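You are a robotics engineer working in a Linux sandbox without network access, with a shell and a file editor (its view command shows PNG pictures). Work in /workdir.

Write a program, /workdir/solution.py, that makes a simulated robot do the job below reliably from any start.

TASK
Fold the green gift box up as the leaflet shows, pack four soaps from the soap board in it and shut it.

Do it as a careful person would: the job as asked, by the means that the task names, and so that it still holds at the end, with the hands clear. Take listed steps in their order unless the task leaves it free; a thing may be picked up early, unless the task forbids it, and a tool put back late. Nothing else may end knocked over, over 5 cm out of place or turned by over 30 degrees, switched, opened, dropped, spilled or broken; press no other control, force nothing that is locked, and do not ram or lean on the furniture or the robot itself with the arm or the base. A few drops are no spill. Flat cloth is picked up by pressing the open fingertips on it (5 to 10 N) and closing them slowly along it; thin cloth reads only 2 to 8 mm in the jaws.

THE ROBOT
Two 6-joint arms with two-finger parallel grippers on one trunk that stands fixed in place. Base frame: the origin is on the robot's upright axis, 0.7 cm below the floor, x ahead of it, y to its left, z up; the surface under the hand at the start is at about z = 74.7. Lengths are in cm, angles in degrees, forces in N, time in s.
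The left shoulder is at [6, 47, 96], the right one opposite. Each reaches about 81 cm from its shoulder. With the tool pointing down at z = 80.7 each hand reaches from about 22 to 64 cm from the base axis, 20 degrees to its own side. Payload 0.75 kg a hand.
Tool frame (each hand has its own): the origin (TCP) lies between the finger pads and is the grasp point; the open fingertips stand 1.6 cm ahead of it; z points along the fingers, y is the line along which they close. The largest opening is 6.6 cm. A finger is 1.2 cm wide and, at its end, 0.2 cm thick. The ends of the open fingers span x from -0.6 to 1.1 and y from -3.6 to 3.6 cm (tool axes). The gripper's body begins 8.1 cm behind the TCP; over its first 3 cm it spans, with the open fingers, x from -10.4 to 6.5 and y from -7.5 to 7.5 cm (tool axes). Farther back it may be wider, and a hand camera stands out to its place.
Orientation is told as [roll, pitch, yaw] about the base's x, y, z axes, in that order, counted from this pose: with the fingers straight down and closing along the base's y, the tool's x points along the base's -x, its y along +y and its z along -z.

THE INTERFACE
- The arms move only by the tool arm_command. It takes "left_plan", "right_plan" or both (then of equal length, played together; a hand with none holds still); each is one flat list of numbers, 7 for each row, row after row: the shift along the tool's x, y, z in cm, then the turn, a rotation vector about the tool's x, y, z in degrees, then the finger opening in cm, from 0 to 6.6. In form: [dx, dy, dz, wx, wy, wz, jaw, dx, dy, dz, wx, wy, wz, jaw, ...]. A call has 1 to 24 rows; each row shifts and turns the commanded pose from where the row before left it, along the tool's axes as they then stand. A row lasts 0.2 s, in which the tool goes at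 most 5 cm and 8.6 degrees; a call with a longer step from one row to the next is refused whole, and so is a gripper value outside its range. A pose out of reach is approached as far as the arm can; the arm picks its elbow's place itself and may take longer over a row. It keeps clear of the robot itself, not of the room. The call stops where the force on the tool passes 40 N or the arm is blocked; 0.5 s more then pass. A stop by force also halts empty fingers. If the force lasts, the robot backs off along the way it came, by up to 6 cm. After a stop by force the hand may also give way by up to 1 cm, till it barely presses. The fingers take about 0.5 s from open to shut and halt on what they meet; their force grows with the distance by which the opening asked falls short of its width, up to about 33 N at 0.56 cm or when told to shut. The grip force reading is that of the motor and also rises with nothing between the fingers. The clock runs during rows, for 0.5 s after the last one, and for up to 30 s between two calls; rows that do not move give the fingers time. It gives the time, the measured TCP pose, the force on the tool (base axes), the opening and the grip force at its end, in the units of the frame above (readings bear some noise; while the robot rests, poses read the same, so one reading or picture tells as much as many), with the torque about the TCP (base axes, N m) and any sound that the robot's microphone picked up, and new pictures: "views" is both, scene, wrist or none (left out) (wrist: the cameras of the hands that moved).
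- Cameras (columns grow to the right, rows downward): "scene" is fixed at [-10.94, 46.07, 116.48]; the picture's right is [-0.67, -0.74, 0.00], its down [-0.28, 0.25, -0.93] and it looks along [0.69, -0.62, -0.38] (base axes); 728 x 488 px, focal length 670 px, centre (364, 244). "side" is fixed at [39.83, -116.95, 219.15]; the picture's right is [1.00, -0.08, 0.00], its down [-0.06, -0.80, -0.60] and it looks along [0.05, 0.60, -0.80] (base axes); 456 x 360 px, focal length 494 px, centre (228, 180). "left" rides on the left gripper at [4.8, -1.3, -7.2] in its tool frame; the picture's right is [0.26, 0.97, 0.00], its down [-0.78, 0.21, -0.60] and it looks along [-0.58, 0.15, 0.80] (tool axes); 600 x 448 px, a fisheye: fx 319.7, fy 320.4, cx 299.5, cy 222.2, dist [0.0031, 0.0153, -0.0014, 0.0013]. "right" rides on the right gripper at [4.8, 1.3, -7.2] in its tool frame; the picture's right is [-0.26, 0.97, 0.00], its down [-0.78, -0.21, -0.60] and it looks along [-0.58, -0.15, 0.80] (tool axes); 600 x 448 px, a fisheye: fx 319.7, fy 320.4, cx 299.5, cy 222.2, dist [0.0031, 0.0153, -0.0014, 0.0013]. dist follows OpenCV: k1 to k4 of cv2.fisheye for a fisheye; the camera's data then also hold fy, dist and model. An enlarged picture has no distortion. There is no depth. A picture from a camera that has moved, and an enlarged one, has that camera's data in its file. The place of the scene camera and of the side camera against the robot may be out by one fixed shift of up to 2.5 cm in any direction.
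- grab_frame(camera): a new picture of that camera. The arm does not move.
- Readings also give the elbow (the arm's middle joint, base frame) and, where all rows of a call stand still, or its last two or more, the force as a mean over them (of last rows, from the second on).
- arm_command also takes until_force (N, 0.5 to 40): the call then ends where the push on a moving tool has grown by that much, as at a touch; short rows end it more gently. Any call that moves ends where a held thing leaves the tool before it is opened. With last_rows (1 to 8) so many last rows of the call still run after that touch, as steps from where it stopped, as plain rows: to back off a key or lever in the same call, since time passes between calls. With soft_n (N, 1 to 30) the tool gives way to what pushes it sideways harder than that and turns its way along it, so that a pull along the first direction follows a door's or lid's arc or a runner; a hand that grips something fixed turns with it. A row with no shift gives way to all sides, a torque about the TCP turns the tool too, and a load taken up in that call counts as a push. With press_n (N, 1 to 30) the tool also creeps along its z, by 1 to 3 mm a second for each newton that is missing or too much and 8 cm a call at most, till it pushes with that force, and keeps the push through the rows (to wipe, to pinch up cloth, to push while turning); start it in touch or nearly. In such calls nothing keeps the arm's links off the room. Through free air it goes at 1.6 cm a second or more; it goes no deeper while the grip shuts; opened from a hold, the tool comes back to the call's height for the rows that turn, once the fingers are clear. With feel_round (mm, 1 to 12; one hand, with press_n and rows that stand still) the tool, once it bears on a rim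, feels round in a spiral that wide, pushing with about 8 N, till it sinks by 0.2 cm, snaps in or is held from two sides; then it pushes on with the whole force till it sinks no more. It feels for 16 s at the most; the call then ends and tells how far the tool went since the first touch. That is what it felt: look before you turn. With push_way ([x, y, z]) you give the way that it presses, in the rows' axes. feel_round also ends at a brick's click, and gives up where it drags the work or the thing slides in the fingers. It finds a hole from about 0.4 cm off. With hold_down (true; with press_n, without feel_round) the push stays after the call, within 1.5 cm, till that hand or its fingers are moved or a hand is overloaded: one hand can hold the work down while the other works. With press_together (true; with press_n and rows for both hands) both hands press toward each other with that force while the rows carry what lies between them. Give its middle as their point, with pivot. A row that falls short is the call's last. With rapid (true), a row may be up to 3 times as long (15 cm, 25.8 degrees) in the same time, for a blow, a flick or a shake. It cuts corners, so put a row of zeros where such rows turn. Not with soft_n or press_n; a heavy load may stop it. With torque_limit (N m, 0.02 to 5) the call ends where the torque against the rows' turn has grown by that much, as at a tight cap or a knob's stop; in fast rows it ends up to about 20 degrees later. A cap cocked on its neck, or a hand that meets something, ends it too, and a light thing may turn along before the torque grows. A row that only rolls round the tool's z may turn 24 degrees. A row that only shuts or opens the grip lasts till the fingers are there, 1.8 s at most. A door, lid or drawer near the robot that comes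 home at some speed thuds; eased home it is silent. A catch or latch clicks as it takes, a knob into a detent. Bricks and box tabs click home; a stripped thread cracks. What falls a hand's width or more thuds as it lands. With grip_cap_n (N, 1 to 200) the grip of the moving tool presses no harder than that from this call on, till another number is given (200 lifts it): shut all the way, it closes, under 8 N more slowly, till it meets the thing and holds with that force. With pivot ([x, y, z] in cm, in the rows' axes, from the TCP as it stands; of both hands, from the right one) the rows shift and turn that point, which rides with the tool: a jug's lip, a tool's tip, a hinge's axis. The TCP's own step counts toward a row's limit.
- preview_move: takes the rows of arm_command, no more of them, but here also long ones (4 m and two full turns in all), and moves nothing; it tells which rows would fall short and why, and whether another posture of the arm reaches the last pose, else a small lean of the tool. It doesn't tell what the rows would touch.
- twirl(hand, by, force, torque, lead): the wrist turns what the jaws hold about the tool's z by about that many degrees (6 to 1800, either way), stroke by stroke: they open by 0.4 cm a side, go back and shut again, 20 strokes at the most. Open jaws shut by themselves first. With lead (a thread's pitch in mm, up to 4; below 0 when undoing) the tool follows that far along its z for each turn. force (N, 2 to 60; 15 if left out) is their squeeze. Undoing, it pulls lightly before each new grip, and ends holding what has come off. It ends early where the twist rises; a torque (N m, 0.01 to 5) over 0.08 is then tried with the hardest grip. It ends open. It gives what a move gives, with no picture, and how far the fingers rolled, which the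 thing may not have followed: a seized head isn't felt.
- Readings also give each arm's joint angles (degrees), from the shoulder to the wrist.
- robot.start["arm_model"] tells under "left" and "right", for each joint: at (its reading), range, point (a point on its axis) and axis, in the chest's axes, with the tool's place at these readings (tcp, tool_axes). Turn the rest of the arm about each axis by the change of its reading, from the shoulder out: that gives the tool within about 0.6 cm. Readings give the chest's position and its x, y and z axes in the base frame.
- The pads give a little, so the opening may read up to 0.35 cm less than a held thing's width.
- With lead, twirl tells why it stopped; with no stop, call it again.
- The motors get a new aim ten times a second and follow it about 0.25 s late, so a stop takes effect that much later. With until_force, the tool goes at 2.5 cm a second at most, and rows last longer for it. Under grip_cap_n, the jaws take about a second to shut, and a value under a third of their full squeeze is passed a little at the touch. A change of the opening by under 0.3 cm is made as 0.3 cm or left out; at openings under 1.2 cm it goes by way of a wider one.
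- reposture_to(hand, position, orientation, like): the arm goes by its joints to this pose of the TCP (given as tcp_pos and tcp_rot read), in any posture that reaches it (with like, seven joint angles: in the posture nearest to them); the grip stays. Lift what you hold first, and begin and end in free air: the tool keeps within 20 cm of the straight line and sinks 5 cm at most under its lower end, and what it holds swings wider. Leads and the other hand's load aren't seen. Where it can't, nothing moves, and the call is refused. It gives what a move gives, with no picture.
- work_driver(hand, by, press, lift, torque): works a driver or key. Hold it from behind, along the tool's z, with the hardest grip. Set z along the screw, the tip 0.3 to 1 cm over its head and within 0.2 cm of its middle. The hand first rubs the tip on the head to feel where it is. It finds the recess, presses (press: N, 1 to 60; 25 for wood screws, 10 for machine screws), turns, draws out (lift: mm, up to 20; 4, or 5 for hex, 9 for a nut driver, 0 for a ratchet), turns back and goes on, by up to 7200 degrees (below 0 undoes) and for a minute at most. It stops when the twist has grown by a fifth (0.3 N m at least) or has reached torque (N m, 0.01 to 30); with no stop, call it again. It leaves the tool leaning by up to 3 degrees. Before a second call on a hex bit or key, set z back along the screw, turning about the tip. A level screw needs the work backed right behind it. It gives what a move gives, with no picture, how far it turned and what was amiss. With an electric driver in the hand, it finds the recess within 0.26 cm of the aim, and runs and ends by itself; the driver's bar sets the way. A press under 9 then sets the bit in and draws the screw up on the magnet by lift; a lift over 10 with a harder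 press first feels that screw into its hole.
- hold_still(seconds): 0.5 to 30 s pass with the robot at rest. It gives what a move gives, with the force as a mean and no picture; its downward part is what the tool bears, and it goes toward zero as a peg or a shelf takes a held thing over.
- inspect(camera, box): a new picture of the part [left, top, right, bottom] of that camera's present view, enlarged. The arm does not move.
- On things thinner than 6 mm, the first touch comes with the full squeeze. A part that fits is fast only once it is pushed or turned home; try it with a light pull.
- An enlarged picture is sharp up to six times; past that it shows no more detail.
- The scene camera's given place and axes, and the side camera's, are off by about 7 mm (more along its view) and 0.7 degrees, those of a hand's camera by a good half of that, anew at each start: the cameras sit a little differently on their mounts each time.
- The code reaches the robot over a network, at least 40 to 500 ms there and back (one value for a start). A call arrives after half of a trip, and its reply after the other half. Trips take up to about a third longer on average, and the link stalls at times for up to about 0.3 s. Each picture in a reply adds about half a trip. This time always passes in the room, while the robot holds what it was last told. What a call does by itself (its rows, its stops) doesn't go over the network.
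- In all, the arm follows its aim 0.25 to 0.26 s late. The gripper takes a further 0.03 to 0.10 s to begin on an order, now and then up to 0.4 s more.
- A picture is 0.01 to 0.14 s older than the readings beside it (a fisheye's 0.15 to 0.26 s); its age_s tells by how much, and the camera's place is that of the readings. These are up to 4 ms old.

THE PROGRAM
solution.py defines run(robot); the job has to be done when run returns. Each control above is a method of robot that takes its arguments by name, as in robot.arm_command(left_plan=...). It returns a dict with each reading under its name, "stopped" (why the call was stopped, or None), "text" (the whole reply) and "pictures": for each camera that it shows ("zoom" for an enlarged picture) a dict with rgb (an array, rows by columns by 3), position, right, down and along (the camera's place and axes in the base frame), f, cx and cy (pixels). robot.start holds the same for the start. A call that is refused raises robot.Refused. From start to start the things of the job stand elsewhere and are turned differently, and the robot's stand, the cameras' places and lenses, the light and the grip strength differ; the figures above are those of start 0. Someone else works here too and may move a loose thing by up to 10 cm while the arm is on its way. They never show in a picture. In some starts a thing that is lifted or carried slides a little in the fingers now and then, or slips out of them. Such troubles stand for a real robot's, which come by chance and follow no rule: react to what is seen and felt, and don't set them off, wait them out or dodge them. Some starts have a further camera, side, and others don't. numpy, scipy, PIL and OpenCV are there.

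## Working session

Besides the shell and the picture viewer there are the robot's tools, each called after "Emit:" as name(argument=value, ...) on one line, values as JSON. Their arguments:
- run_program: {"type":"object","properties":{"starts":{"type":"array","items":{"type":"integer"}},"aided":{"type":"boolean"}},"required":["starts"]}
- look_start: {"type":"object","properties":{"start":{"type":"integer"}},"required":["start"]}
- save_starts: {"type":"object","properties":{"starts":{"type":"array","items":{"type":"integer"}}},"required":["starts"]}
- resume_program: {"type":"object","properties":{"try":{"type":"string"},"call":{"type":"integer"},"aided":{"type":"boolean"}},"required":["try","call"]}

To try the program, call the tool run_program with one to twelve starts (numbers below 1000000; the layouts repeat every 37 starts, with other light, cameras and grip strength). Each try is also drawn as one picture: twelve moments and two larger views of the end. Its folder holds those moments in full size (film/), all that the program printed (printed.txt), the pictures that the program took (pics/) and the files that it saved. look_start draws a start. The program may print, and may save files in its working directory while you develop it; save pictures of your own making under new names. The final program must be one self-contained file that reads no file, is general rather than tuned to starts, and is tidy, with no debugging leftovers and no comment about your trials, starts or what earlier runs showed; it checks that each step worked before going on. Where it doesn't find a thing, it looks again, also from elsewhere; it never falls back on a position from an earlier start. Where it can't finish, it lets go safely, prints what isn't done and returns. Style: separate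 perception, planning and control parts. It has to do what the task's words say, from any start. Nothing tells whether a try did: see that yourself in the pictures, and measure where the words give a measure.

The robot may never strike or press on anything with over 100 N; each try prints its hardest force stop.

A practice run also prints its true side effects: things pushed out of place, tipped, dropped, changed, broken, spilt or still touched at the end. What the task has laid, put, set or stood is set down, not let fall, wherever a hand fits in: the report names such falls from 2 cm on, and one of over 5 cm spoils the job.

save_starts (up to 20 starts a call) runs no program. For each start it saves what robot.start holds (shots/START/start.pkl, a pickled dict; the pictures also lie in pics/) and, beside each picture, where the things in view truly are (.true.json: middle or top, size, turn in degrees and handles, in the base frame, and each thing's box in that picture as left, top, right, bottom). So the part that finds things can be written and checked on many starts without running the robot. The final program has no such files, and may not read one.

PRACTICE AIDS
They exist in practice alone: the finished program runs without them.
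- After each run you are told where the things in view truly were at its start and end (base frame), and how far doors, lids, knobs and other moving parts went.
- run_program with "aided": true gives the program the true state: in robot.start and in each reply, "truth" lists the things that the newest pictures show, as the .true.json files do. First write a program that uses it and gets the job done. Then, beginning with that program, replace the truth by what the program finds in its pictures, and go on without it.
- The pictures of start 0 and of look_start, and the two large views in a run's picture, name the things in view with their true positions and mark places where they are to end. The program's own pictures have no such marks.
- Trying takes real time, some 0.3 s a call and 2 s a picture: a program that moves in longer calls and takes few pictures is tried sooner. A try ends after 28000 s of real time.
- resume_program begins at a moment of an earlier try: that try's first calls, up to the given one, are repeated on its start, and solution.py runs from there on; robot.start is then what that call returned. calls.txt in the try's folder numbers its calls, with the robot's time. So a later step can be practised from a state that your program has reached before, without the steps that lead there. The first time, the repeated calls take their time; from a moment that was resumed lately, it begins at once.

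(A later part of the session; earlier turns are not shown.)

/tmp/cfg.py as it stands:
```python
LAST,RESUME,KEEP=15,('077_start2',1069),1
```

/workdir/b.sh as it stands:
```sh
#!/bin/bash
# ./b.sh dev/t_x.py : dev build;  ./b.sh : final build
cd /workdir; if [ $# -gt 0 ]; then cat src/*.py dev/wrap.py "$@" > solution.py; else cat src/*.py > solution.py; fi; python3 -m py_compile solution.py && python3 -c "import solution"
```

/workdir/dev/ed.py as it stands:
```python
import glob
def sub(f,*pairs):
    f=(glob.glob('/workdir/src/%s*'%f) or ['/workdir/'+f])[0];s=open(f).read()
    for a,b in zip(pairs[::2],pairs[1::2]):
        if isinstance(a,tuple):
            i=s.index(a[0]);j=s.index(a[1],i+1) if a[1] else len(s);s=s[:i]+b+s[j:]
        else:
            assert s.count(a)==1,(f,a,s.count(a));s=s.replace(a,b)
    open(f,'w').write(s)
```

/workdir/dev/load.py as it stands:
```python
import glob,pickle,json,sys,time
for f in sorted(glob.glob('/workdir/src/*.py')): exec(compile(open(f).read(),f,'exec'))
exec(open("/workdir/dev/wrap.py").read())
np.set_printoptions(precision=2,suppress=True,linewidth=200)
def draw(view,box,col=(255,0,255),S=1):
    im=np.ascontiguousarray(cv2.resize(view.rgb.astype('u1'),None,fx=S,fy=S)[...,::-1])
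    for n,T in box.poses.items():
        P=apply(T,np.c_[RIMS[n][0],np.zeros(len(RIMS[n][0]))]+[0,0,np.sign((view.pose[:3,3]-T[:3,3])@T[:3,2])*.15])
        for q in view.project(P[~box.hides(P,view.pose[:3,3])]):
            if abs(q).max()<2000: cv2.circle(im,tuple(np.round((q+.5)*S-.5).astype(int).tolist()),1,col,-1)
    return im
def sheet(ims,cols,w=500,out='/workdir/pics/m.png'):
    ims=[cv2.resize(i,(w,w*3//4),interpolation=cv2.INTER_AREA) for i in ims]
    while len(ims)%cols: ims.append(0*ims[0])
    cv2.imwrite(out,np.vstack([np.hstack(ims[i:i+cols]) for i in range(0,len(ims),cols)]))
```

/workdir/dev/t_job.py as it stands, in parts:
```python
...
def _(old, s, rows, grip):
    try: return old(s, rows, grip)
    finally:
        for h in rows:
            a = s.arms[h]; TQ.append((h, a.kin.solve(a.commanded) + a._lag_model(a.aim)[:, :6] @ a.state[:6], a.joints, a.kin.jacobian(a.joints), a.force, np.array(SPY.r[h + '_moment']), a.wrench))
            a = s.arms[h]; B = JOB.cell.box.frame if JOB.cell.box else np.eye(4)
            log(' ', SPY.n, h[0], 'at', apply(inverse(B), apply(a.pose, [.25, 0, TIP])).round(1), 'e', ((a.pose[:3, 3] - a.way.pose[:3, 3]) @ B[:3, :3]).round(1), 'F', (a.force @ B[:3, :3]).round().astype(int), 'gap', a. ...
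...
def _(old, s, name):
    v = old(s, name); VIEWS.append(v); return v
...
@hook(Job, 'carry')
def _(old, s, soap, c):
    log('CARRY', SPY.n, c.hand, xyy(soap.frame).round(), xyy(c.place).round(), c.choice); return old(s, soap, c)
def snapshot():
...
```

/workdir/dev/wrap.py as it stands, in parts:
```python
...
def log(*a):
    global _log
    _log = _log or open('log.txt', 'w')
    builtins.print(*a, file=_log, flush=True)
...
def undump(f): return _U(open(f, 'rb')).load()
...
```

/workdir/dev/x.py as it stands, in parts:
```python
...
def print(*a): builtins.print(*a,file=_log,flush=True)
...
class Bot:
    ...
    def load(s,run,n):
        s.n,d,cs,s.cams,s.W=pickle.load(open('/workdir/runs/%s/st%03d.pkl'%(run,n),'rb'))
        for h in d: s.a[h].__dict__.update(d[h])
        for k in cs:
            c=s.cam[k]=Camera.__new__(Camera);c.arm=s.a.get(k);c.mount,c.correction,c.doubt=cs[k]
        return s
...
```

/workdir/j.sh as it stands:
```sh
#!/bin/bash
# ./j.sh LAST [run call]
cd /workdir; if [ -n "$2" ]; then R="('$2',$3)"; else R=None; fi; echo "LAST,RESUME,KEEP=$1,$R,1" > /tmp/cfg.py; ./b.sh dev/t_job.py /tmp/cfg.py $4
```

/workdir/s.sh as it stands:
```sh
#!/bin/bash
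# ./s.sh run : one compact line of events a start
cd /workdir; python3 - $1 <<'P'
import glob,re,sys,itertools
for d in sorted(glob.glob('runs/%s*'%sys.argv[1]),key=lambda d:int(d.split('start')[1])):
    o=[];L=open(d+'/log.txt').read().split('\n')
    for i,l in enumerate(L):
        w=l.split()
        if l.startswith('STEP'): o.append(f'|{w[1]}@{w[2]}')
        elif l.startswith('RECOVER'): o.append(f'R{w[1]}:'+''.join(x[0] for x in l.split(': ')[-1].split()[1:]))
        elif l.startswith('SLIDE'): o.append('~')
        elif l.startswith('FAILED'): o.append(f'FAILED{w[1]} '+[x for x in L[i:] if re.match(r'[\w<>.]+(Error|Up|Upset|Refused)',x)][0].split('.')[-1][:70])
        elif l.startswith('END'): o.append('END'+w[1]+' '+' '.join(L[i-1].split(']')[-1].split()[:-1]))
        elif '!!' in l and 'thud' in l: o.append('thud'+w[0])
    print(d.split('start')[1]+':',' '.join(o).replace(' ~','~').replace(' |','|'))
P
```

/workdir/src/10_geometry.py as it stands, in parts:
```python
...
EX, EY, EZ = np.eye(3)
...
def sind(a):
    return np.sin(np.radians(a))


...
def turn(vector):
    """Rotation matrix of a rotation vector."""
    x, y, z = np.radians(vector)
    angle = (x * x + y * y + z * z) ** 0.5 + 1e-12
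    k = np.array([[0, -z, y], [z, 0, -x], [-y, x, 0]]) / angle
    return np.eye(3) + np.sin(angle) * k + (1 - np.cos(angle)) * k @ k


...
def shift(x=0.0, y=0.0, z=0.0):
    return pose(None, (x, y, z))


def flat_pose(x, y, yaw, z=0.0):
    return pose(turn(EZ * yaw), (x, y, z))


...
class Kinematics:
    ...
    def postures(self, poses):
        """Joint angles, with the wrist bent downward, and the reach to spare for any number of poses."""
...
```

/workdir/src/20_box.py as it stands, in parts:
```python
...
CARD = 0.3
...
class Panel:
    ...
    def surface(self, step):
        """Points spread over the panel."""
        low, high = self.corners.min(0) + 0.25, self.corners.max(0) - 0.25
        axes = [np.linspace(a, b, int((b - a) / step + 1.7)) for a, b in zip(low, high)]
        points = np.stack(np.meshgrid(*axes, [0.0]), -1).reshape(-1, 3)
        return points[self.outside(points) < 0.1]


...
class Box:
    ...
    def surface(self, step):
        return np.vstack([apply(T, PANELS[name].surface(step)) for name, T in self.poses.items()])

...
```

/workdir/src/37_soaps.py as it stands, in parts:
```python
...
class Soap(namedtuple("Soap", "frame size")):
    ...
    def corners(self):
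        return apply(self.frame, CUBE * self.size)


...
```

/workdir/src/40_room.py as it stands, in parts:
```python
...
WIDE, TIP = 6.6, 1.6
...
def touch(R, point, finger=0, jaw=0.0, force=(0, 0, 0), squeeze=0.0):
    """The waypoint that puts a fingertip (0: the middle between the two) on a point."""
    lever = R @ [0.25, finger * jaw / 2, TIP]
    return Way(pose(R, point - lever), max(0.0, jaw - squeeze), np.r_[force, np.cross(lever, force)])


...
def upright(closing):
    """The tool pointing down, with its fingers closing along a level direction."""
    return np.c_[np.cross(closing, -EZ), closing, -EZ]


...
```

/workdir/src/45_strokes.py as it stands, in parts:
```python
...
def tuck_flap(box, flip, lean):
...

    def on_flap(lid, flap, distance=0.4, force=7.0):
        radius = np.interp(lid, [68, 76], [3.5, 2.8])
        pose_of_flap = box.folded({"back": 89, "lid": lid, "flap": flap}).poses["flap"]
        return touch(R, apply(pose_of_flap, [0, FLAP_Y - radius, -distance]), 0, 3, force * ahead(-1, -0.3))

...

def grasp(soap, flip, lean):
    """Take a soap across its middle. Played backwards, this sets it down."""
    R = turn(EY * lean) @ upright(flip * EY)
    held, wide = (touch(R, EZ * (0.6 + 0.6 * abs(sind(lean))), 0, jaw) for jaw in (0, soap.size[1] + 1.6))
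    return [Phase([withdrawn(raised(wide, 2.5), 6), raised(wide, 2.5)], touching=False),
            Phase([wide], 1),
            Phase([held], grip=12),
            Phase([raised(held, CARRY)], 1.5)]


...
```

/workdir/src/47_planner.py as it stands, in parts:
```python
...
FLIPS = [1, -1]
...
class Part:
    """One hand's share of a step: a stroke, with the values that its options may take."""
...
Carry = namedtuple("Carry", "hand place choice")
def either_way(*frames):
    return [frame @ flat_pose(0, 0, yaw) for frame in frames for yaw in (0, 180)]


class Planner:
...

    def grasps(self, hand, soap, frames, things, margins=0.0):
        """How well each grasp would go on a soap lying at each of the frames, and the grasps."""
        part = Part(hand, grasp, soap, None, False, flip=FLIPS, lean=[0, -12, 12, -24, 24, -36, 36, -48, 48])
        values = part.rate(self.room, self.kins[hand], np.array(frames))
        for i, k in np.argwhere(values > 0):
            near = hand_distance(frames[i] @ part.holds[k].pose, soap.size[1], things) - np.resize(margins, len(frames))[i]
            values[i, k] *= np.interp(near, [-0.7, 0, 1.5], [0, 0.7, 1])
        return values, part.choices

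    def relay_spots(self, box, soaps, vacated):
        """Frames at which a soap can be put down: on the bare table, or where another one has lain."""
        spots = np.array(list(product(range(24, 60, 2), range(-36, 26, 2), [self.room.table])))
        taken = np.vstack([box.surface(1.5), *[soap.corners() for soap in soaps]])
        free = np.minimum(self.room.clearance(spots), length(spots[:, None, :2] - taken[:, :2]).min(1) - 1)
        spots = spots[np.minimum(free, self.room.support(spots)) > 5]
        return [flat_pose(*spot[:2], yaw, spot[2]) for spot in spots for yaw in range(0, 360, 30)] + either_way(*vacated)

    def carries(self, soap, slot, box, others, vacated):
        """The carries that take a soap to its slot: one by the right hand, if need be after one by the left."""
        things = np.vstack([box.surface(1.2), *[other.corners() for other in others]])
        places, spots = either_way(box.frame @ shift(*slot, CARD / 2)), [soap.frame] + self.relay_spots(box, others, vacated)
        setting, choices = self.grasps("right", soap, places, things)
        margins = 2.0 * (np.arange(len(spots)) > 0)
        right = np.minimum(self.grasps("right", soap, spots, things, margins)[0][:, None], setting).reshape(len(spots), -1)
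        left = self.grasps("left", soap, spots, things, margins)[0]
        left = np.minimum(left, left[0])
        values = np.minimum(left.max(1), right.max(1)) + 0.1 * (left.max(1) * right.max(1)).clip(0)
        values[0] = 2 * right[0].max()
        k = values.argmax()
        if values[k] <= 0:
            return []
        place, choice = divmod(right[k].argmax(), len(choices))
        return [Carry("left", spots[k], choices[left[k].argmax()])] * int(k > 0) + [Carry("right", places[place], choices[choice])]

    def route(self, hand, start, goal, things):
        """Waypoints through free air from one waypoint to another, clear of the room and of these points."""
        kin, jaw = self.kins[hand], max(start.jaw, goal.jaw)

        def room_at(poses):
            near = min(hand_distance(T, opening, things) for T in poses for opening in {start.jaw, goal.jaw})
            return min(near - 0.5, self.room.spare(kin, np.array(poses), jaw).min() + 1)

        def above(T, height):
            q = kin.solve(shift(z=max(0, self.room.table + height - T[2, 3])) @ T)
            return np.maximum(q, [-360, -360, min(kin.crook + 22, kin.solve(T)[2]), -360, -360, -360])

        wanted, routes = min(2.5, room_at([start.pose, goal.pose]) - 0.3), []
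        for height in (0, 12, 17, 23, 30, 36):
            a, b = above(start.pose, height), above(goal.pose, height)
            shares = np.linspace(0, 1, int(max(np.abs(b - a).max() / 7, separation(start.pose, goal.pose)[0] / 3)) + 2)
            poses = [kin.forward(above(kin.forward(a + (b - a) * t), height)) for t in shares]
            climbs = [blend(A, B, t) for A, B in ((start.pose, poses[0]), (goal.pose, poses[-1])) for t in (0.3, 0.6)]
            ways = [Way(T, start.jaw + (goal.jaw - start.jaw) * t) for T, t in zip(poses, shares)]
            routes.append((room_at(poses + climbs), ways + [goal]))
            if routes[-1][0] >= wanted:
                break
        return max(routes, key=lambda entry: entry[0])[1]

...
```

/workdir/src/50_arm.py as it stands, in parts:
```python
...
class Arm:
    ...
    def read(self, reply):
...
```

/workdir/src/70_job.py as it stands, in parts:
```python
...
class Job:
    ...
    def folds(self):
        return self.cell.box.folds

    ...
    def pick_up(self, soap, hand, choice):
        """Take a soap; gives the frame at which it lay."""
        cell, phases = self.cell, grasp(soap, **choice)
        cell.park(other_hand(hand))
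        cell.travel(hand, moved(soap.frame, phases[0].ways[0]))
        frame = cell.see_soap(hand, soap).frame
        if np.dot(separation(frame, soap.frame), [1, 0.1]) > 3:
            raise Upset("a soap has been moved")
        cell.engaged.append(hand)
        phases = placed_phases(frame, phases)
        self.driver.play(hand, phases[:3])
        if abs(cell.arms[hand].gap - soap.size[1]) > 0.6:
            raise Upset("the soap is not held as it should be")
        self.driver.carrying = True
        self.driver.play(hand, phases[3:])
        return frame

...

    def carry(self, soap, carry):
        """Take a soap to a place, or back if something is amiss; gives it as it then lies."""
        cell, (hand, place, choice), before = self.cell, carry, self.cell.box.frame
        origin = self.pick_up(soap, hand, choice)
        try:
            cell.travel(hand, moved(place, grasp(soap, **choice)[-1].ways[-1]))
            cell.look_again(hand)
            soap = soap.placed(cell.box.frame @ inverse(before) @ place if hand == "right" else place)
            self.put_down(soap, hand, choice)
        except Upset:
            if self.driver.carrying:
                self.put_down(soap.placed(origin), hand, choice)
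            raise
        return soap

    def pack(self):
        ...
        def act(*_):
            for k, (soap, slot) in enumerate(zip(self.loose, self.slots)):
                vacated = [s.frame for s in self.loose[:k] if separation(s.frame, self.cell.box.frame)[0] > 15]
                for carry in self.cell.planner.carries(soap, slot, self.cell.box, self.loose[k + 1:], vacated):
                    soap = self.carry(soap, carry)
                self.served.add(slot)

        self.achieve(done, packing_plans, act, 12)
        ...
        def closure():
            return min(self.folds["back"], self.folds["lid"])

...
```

Emit:
resume_program(try="077_start2", call=1069, aided=true)

```text
start 2: the program ran to its end; ended at 2414 s after 94 calls; force stops 1, the hardest at 40 N; side effects: none; picture: runs/079_start2/film.png
truly, at the start (base frame, cm): green gift box middle [47.7, -25.2, 74.8], turned 161.0 degrees; soap middle [46.4, 15.9, 76.5], turned -77.0 degrees; green gift box inside top [47.6, -25.4, 75.0], turned 161.0 degrees; soap middle [31.6, 12.7, 76.5], turned -76.0 degrees; soap middle [38.9, 15.1, 76.5], turned -81.0 degrees; soap middle [53.7, 18.3, 76.5], turned -80.0 degrees; soap board middle [42.7, 15.5, 75.1], turned -78.0 degrees; green gift box right front ear middle [39.5, -11.0, 74.8], turned to -0.0 degrees (shut 90.0, open 0.0); green gift box right side middle [36.0, -21.2, 74.8], turned to 0.0 degrees (shut 90.0, open 0.0); green gift box front wall middle [51.3, -14.9, 74.8], turned to -0.0 degrees (shut 90.0, open 0.0); green gift box inner wall middle [53.2, -9.1, 74.8], turned to -0.0 degrees (shut 90.0, open 0.0); green gift box right back ear middle [32.5, -31.3, 74.8], turned to 0.0 degrees (shut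 90.0, open 0.0); green gift box wall top middle [52.3, -12.0, 74.8], turned to -0.0 degrees (shut 90.0, open 0.0); green gift box back wall middle [44.1, -35.5, 74.8], turned to -0.0 degrees (shut 90.0, open 0.0); green gift box right lid wing middle [29.9, -42.0, 74.8], turned to 0.0 degrees (shut 90.0, open 0.0); green gift box left front ear middle [62.9, -19.1, 74.8], turned to -0.0 degrees (shut 90.0, open 0.0)
truly, at the end (base frame, cm): green gift box inside top [42.3, -6.8, 75.0], turned 154.0 degrees; green gift box back wall middle [38.8, -14.0, 77.6], turned to 89.8 degrees (shut 90.0, open 0.0); soap board middle [42.6, 15.9, 75.1], turned -78.0 degrees
truly, parts that move: green gift box right front ear turns from 90 (shut) to 0 (open) degrees: -0 at the start, -27.8 to 143 on the way, 89.6 at the end; green gift box right side turns from 90 (shut) to 0 (open) degrees: 0 at the start, 0 to 148.2 on the way, 89.5 at the end; green gift box front wall turns from 90 (shut) to 0 (open) degrees: -0 at the start, -1.3 to 90.5 on the way, 89.6 at the end; green gift box inner wall turns from 90 (shut) to 0 (open) degrees: -0 at the start, -0 to 125.9 on the way, 102.4 at the end; green gift box right back ear turns from 90 (shut) to 0 (open) degrees: 0 at the start, -27.9 to 147.4 on the way, 89.6 at the end; green gift box wall top turns from 90 (shut) to 0 (open) degrees: -0 at the start, -0.1 to 80.4 on the way, 76.7 at the end; green gift box back wall turns from 90 (shut) to 0 (open) degrees: -0 at the start, -1.8 to 90.5 on the way, 89.8 at the end; green gift box right lid wing turns from 90 (shut) to 0 (open) degrees: 0 at the start, 0 to 154.9 on the way, 91.8 at the end
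```

```bash
cd /workdir && cat > t.sh <<'E'
#!/bin/bash
# ./t.sh run : the tuck's course
cd /workdir; for d in runs/$1*; do echo "== $d"; for n in $(grep "BEGIN.*tuck_flap" $d/log.txt | awk '{print $2}'); do sed 's/array//g; s/\[ */[/g; s/  */ /g; s/\b0\././g; s/ \]/]/g' $d/log.txt | awk -v a=$((n+3)) -v b=$((n+9)) '{n=($1+0>0)?$1+0:(($2+0>0)?$2+0:n)} n>=a && n<=b' | grep -v BEGIN | sed 's/ gap [^ ]* [^ ]* [^ ]*//; s/ B=.*//; s/ e[-+][-+]=[0-9()]*//g; s/ s[-+]=[0-9]*//g'; done; tail -2 $d/log.txt | cut -c1-120; done
E
chmod +x t.sh; ./t.sh 079; ./j.sh 15 077_start8 1106
cat > dev/soap8.py <<'E'
exec(open('/workdir/dev/load.py').read())
# best reach for each soap in each layout
c=undump('runs/077_start9/cell.pkl')[0];K={h:a.kin for h,a in c.arms.items()}
for n in range(37):
    T={}
    for f in glob.glob(f'shots/{n}/pics/*.true.json'):
        d=json.load(open(f));d=d if isinstance(d,list) else d.get('things',d)
        for t in d:
            if t['name']=='soap': T[tuple(np.round(t['centre'][:2]))]=t
    o=[]
    for t in T.values():
        F=flat_pose(*t['centre'][:2],t['yaw'],t['centre'][2]-1);r=[]
        for tips in ([0],[-10,10],[-16,16]):
            P=np.array([F@touch(turn(EX*tip)@turn(EY*lean)@upright(f*EY),EZ*z).pose for tip in tips for lean in range(-48,49,12) for f in (1,-1) for z in (.7,8)])
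            r.append(max((k.postures(P)[1]-.8).reshape(-1,2).min(1).max() for k in K.values()))
        if r[0]<3.5: o.append(f'{np.round(t["centre"][:2])} {t["yaw"]:.0f} {np.round(r,1)}')
    if o or len(T)<4: print(n,len(T),*o)
E
timeout 200 python3 dev/soap8.py
```

```text
== runs/079_start2
LOOK 1127 [42.3 -6.8 -24.9] [-. -. 1.] li=58(57) 0s
 1128 l at [-.2 8.7 13.3] e [-.2 .1 -.4] F [-7 1 2]
 1129 l at [-.6 5.4 10.2] e [-.5 -.7 -.4] F [-9 6 1] fl=126 li=60
 1130 l at [-.8 5.8 6.] e [-.8 -1.2 -.6] F [1 4 -1] fl=132 li=73
 1130 r at [-.2 -6.6 5.4] e [-.2 -.5 -.1] F [-4 -13 14] 
 1131 l at [-.2 13.9 11.1] e [-.2 -.1 -.9] F [7 -2 -3] fl=96 li=81
 1132 r at [-.2 -6.6 4.6] e [-.2 -.6 -.5] F [-4 -8 6] fl=90 li=90
LOOK 1163 [ 42.4  -6.3 -25.1] [0.1 0.4 0.8] ba=91(90) li=87(93) fl=92(88) w+=90(97) 7s
END 1163 real 232
9 4 [55.  6.] 30 [3.  3.8 4.3]
14 4 [57. 17.] -106 [2.6 5.7 7.6]
21 4 [60.  9.] 42 [-2.  -1.2  0.8]
36 4 [54.  7.] 69 [2.1 3.2 4.6]
```

Emit:
resume_program(try="077_start8", call=1106, aided=true)

```text
start 8: the program ran to its end; ended at 2369 s after 68 calls; force stops 0; side effects: none; picture: runs/080_start8/film.png
truly, at the start (base frame, cm): green gift box middle [42.2, -14.3, 74.4], turned -145.0 degrees; soap middle [46.4, 31.6, 76.1], turned -34.0 degrees; green gift box inside top [42.3, -14.4, 74.6], turned -145.0 degrees; soap middle [50.1, 38.3, 76.1], turned -37.0 degrees; soap middle [37.8, 19.1, 76.1], turned -33.0 degrees; soap middle [41.5, 25.8, 76.1], turned -38.0 degrees; soap board middle [43.9, 28.7, 74.7], turned -35.0 degrees; green gift box front wall middle [35.9, -5.4, 74.4], turned to -0.0 degrees (shut 90.0, open 0.0); green gift box wall top middle [34.1, -2.8, 74.4], turned to -0.0 degrees (shut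 90.0, open 0.0); green gift box inner wall middle [32.3, -0.4, 74.4], turned to 0.0 degrees (shut 90.0, open 0.0); green gift box right front ear middle [25.8, -12.6, 74.4], turned to -0.0 degrees (shut 90.0, open 0.0); green gift box right side middle [32.0, -21.5, 74.4], turned to 0.0 degrees (shut 90.0, open 0.0); green gift box left front ear middle [46.1, 1.6, 74.4], turned to -0.0 degrees (shut 90.0, open 0.0); green gift box left side middle [52.3, -7.1, 74.4], turned to 0.0 degrees (shut 90.0, open 0.0); green gift box back wall middle [48.5, -23.2, 74.4], turned to -0.0 degrees (shut 90.0, open 0.0); green gift box right back ear middle [38.2, -30.2, 74.4], turned to 0.0 degrees (shut 90.0, open 0.0)
truly, at the end (base frame, cm): green gift box middle [38.5, -15.1, 74.4], turned -178.0 degrees; green gift box inside top [38.5, -15.3, 74.6], turned -178.0 degrees; green gift box right back ear middle [32.1, -23.2, 77.2], turned to 89.5 degrees (shut 90.0, open 0.0); green gift box back wall middle [38.8, -23.3, 77.2], turned to 89.0 degrees (shut 90.0, open 0.0); soap board middle [43.9, 28.7, 74.7], turned -35.0 degrees; green gift box lid middle [38.5, -15.7, 79.6], turned to 93.5 degrees (shut 90.0, open 0.0); green gift box right lid wing middle [29.6, -15.8, 77.5], turned to 95.9 degrees (shut 90.0, open 0.0); green gift box right side middle [28.9, -15.4, 77.2], turned to 89.6 degrees (shut 90.0, open 0.0)
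truly, parts that move: green gift box front wall turns from 90 (shut) to 0 (open) degrees: -0 at the start, -1.2 to 90.5 on the way, 89.6 at the end; green gift box wall top turns from 90 (shut) to 0 (open) degrees: -0 at the start, -0.1 to 80.9 on the way, 80.5 at the end; green gift box inner wall turns from 90 (shut) to 0 (open) degrees: 0 at the start, 0 to 124.7 on the way, 99.8 at the end; green gift box right front ear turns from 90 (shut) to 0 (open) degrees: -0 at the start, -30.1 to 140 on the way, 89.6 at the end; green gift box right side turns from 90 (shut) to 0 (open) degrees: 0 at the start, 0 to 149 on the way, 89.6 at the end; green gift box left front ear turns from 90 (shut) to 0 (open) degrees: -0 at the start, -18.4 to 146.4 on the way, 89.6 at the end; green gift box left side turns from 90 (shut) to 0 (open) degrees: 0 at the start, 0 to 144.5 on the way, 89.6 at the end; green gift box back wall turns from 90 (shut) to 0 (open) degrees: -0 at the start, -1.9 to 90.5 on the way, 89 at the end
```

```bash
cd /workdir && ./t.sh 080; python3 - <<'P'
import sys; sys.path.insert(0,'dev')
from ed import sub
sub('45','distance=0.4, force=7.0','distance=0.4, force=5.0',
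'''def grasp(soap, flip, lean):
    """Take a soap across its middle. Played backwards, this sets it down."""
    R = turn(EY * lean) @ upright(flip * EY)
    held, wide = (touch(R, EZ * (0.6 + 0.6 * abs(sind(lean))), 0, jaw) for jaw in (0, soap.size[1] + 1.6))
''','''def grasp(soap, flip, lean, skew=0):
    """Take a soap across its middle. Played backwards, this sets it down."""
    R = turn(EZ * skew) @ turn(EY * lean) @ upright(flip * EY)
    held, wide = (touch(R, EZ * (0.6 + 0.6 * abs(sind(lean))), 0, jaw) for jaw in (0, WIDE if skew else soap.size[1] + 1.6))
''')
sub('47',('    def grasps(self','        values = part.rate'),'''    def grasps(self, hand, soap, frames, things, margins=0.0, skew=0):
        """How well each grasp would go on a soap lying at each of the frames, and the grasps."""
        part = Part(hand, grasp, soap, None, False, flip=FLIPS, lean=[0, -12, 12, -24, 24, -36, 36, -48, 48], skew=skew)
''',
('    def carries(self','    def route(self'),'''    def carries(self, soap, slot, box, others, vacated):
        """The carries that take a soap to its slot: one by the right hand, if need be after one that brings it nearer."""
        things = np.vstack([box.surface(1.2), *[other.corners() for other in others]])
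        places, spots = either_way(box.frame @ shift(*slot, CARD / 2)), [soap.frame] + self.relay_spots(box, others, vacated)
        setting, choices = self.grasps("right", soap, places, things)
        margins = 2.0 * (np.arange(len(spots)) > 0)
        packing = np.minimum(self.grasps("right", soap, spots, things, margins)[0][:, None], setting).reshape(len(spots), -1)

        def pack_from(k):
            place, choice = divmod(packing[k].argmax(), len(choices))
            return Carry("right", places[place], choices[choice])

        options = [(0, []), (2 * packing[0].max(), [pack_from(0)])]
        for skew, hand in product((0, [-20, 20]), ("left", "right")):
            fetching, fetches = self.grasps(hand, soap, spots, things, margins, skew)
            fetching = np.minimum(fetching, fetching[0]).clip(0)
            values = np.minimum(fetching.max(1), packing.max(1)) + 0.1 * fetching.max(1) * packing.max(1)
            k = values.argmax()
            options.append((values[k], [Carry(hand, spots[k], fetches[fetching[k].argmax()]), pack_from(k)]))
            if values[k] > 0.5:
                break
        return max(options, key=lambda option: option[0])[1]

'''
)
sub('70','''        if abs(cell.arms[hand].gap - soap.size[1]) > 0.6:''','''        if not -0.6 < cell.arms[hand].gap - soap.size[1] < (1.1 if choice["skew"] else 0.6):''',
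'''                for carry in self.cell.planner.carries(soap, slot, self.cell.box, self.loose[k + 1:], vacated):
                    soap = self.carry(soap, carry)
                self.served.add(slot)
''','''                carries = self.cell.planner.carries(soap, slot, self.cell.box, self.loose[k + 1:], vacated)
                for carry in carries:
                    soap = self.carry(soap, carry, carry is carries[-1])
                if carries:
                    self.served.add(slot)
''',
'''    def carry(self, soap, carry):''','''    def carry(self, soap, carry, into_box):''',
'''@ place if hand == "right" else place)''','''@ place if into_box else place)''')
sub('dev/t_job.py','def _(old, s, soap, c):','def _(old, s, soap, c, b):','return old(s, soap, c)','return old(s, soap, c, b)')
P
timeout 500 python3 dev/plan1.py 9 | tail -8
```

```text
== runs/080_start8
LOOK 1136 [38.6 -15.5 1.3] [.1 -.1 .1] li=58(57) 0s
 1137 l at [.1 8.7 14.2] e [.1 .1 -.1] F [-5 7 2]
 1138 l at [-. 5.9 10.7] e [-. -.2 .1] F [-5 13 5] w-=97 fl=97 ba=85 li=68
 1139 l at [-.5 6.4 6.7] e [-.5 -.6 .] F [-3 5 3] w-=96 w+=94 fl=87 ba=88 li=93
 1139 r at [-1. -6.8 4.4] e [-.8 -.6 -1.1] F [1 -2 2] 
 1140 l at [-. 14.1 11.2] e [-. .1 -.7] F [5 -6 -4]
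 1141 r at [-.9 -6.7 4.6] e [-.7 -.6 -.5] F [-4 -6 13] ba=90 li=92 in=100 to=80
LOOK 1174 [ 38.5 -15.7   1.2] [-0.2  0.4  0.9] ba=91(89) li=85(94) fl=75(85) 7s
END 1174 real 183
   wing-1>18 1.8 rall[ 41 -39   4] 0s
   raise 1.6 rall[35 -3  4] 2s
   slots 1.8 rall[ 38 -15   4] 1s
    soap [55.  6. 74. 30.] ('l', [28, 2, -150], -36) ('r', [43, -18, 4], 0) 5s
    soap [51. 12. 74. 25.] ('l', [30, 0, 90], 0) ('r', [34, -18, 4], 0) 6s
    soap [48. 19. 74. 29.] ('l', [28, 2, -180], 0) ('r', [42, -12, 4], 0) 7s
    soap [44. 26. 74. 26.] ('l', [28, 2, -180], 0) ('r', [34, -13, 4], 0) 9s
   lid 0.8 best0.8 3s
```

```bash
cd /workdir && python3 - <<'P'
import sys; sys.path.insert(0,'dev')
from ed import sub
sub('45','distance=0.4, force=5.0','distance=0.4, force=7.0')
sub('70','''            return min(self.folds["back"], self.folds["lid"])
''','''            return self.folds["back"] + self.folds["lid"]
''','closure() > 72','closure() > 160','closure() > 84','closure() > 172')
P
cat dev/map2.py; timeout 300 python3 dev/map2.py 25 15; python3 - <<'P'
import cv2,numpy as np
a=cv2.imread('/workdir/pics/m.png');print(a.shape)
import glob
b=[cv2.resize(cv2.imread(sorted(glob.glob(f'/workdir/shots/{n}/pics/*scene.png'))[0]),(a.shape[1]//2,a.shape[1]//3)) for n in (25,15)]
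cv2.imwrite('/workdir/pics/m.png',np.vstack([a[:,:a.shape[1]//2*2],np.hstack(b)]))
P
```

```text
exec(open('/workdir/dev/load.py').read())
# top view: rectified picture with obstacle and table outlines
ims=[];S=4
for n in sys.argv[1:]:
    c,F,truth=undump(sorted(glob.glob(f'runs/*_start{n}/cell.pkl'))[-1]);c.chart(c.views);R=c.room
    x,y=np.meshgrid(np.arange(90,10,-1/S),np.arange(45,-85,-1/S),indexing='ij');P=np.stack([x,y,0*x+R.table],-1)
    C=np.array([v.colours(v.project(P)) for v in c.views]);C[is_dark(C)]=np.nan
    import warnings;warnings.simplefilter('ignore');im=np.ascontiguousarray(np.nan_to_num(np.nanmedian(C,0)).clip(0,255).astype('u1')[...,::-1])
    for m,col in ((R.support(P)>0,(255,255,0)),(R.clearance(P)<0,(0,255,255)),(R.clearance(P+5*EZ)<0,(0,0,255)),(R.clearance(P+14*EZ)<0,(255,0,255))):
        cv2.drawContours(im,cv2.findContours(m.astype('u1'),cv2.RETR_LIST,cv2.CHAIN_APPROX_NONE)[0],-1,col,1)
    cv2.putText(im,n,(5,20),0,.7,(255,255,255),2);ims.append(im)
while len(ims)%2: ims.append(0*im)
cv2.imwrite('pics/m.png',np.vstack([np.hstack(ims[i:i+2]) for i in range(0,len(ims),2)]))
(320, 1040, 3)
```

View /workdir/pics/m.png

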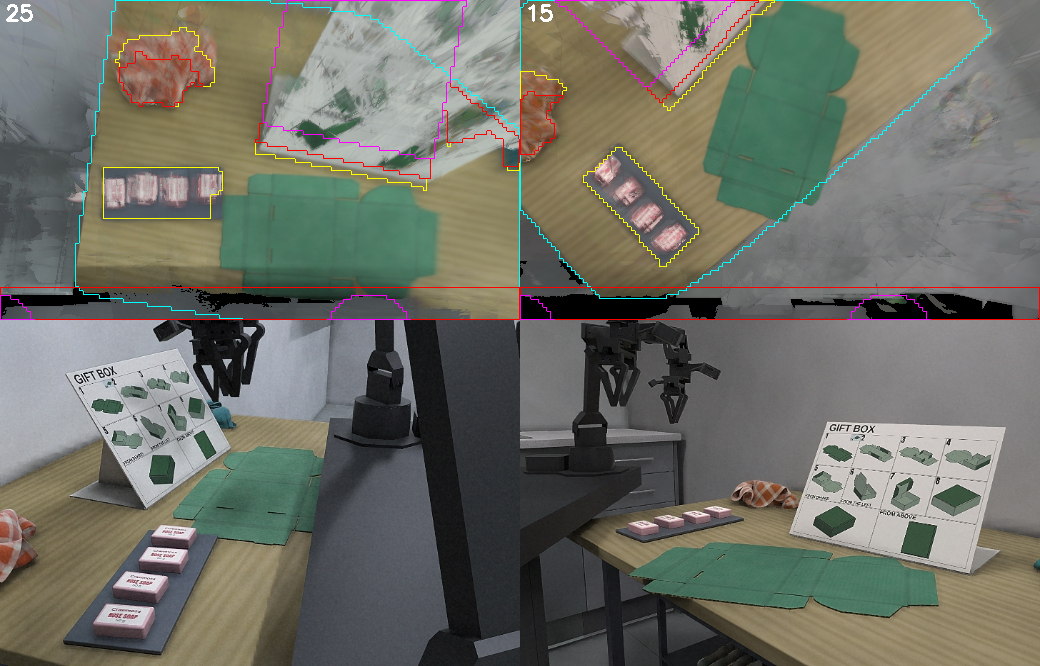

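```bash
cd /workdir && sed -i "s/(Error|Up|Upset|Refused)',x)/(Error|Up|Upset|Refused|Failed|Moved)',x)/" s.sh && ./j.sh 15 && df -h /workdir | tail -1 && du -sh runs
```

```text
/dev/vda        252G  7.3G   74G   9% /
5.5G	runs
```

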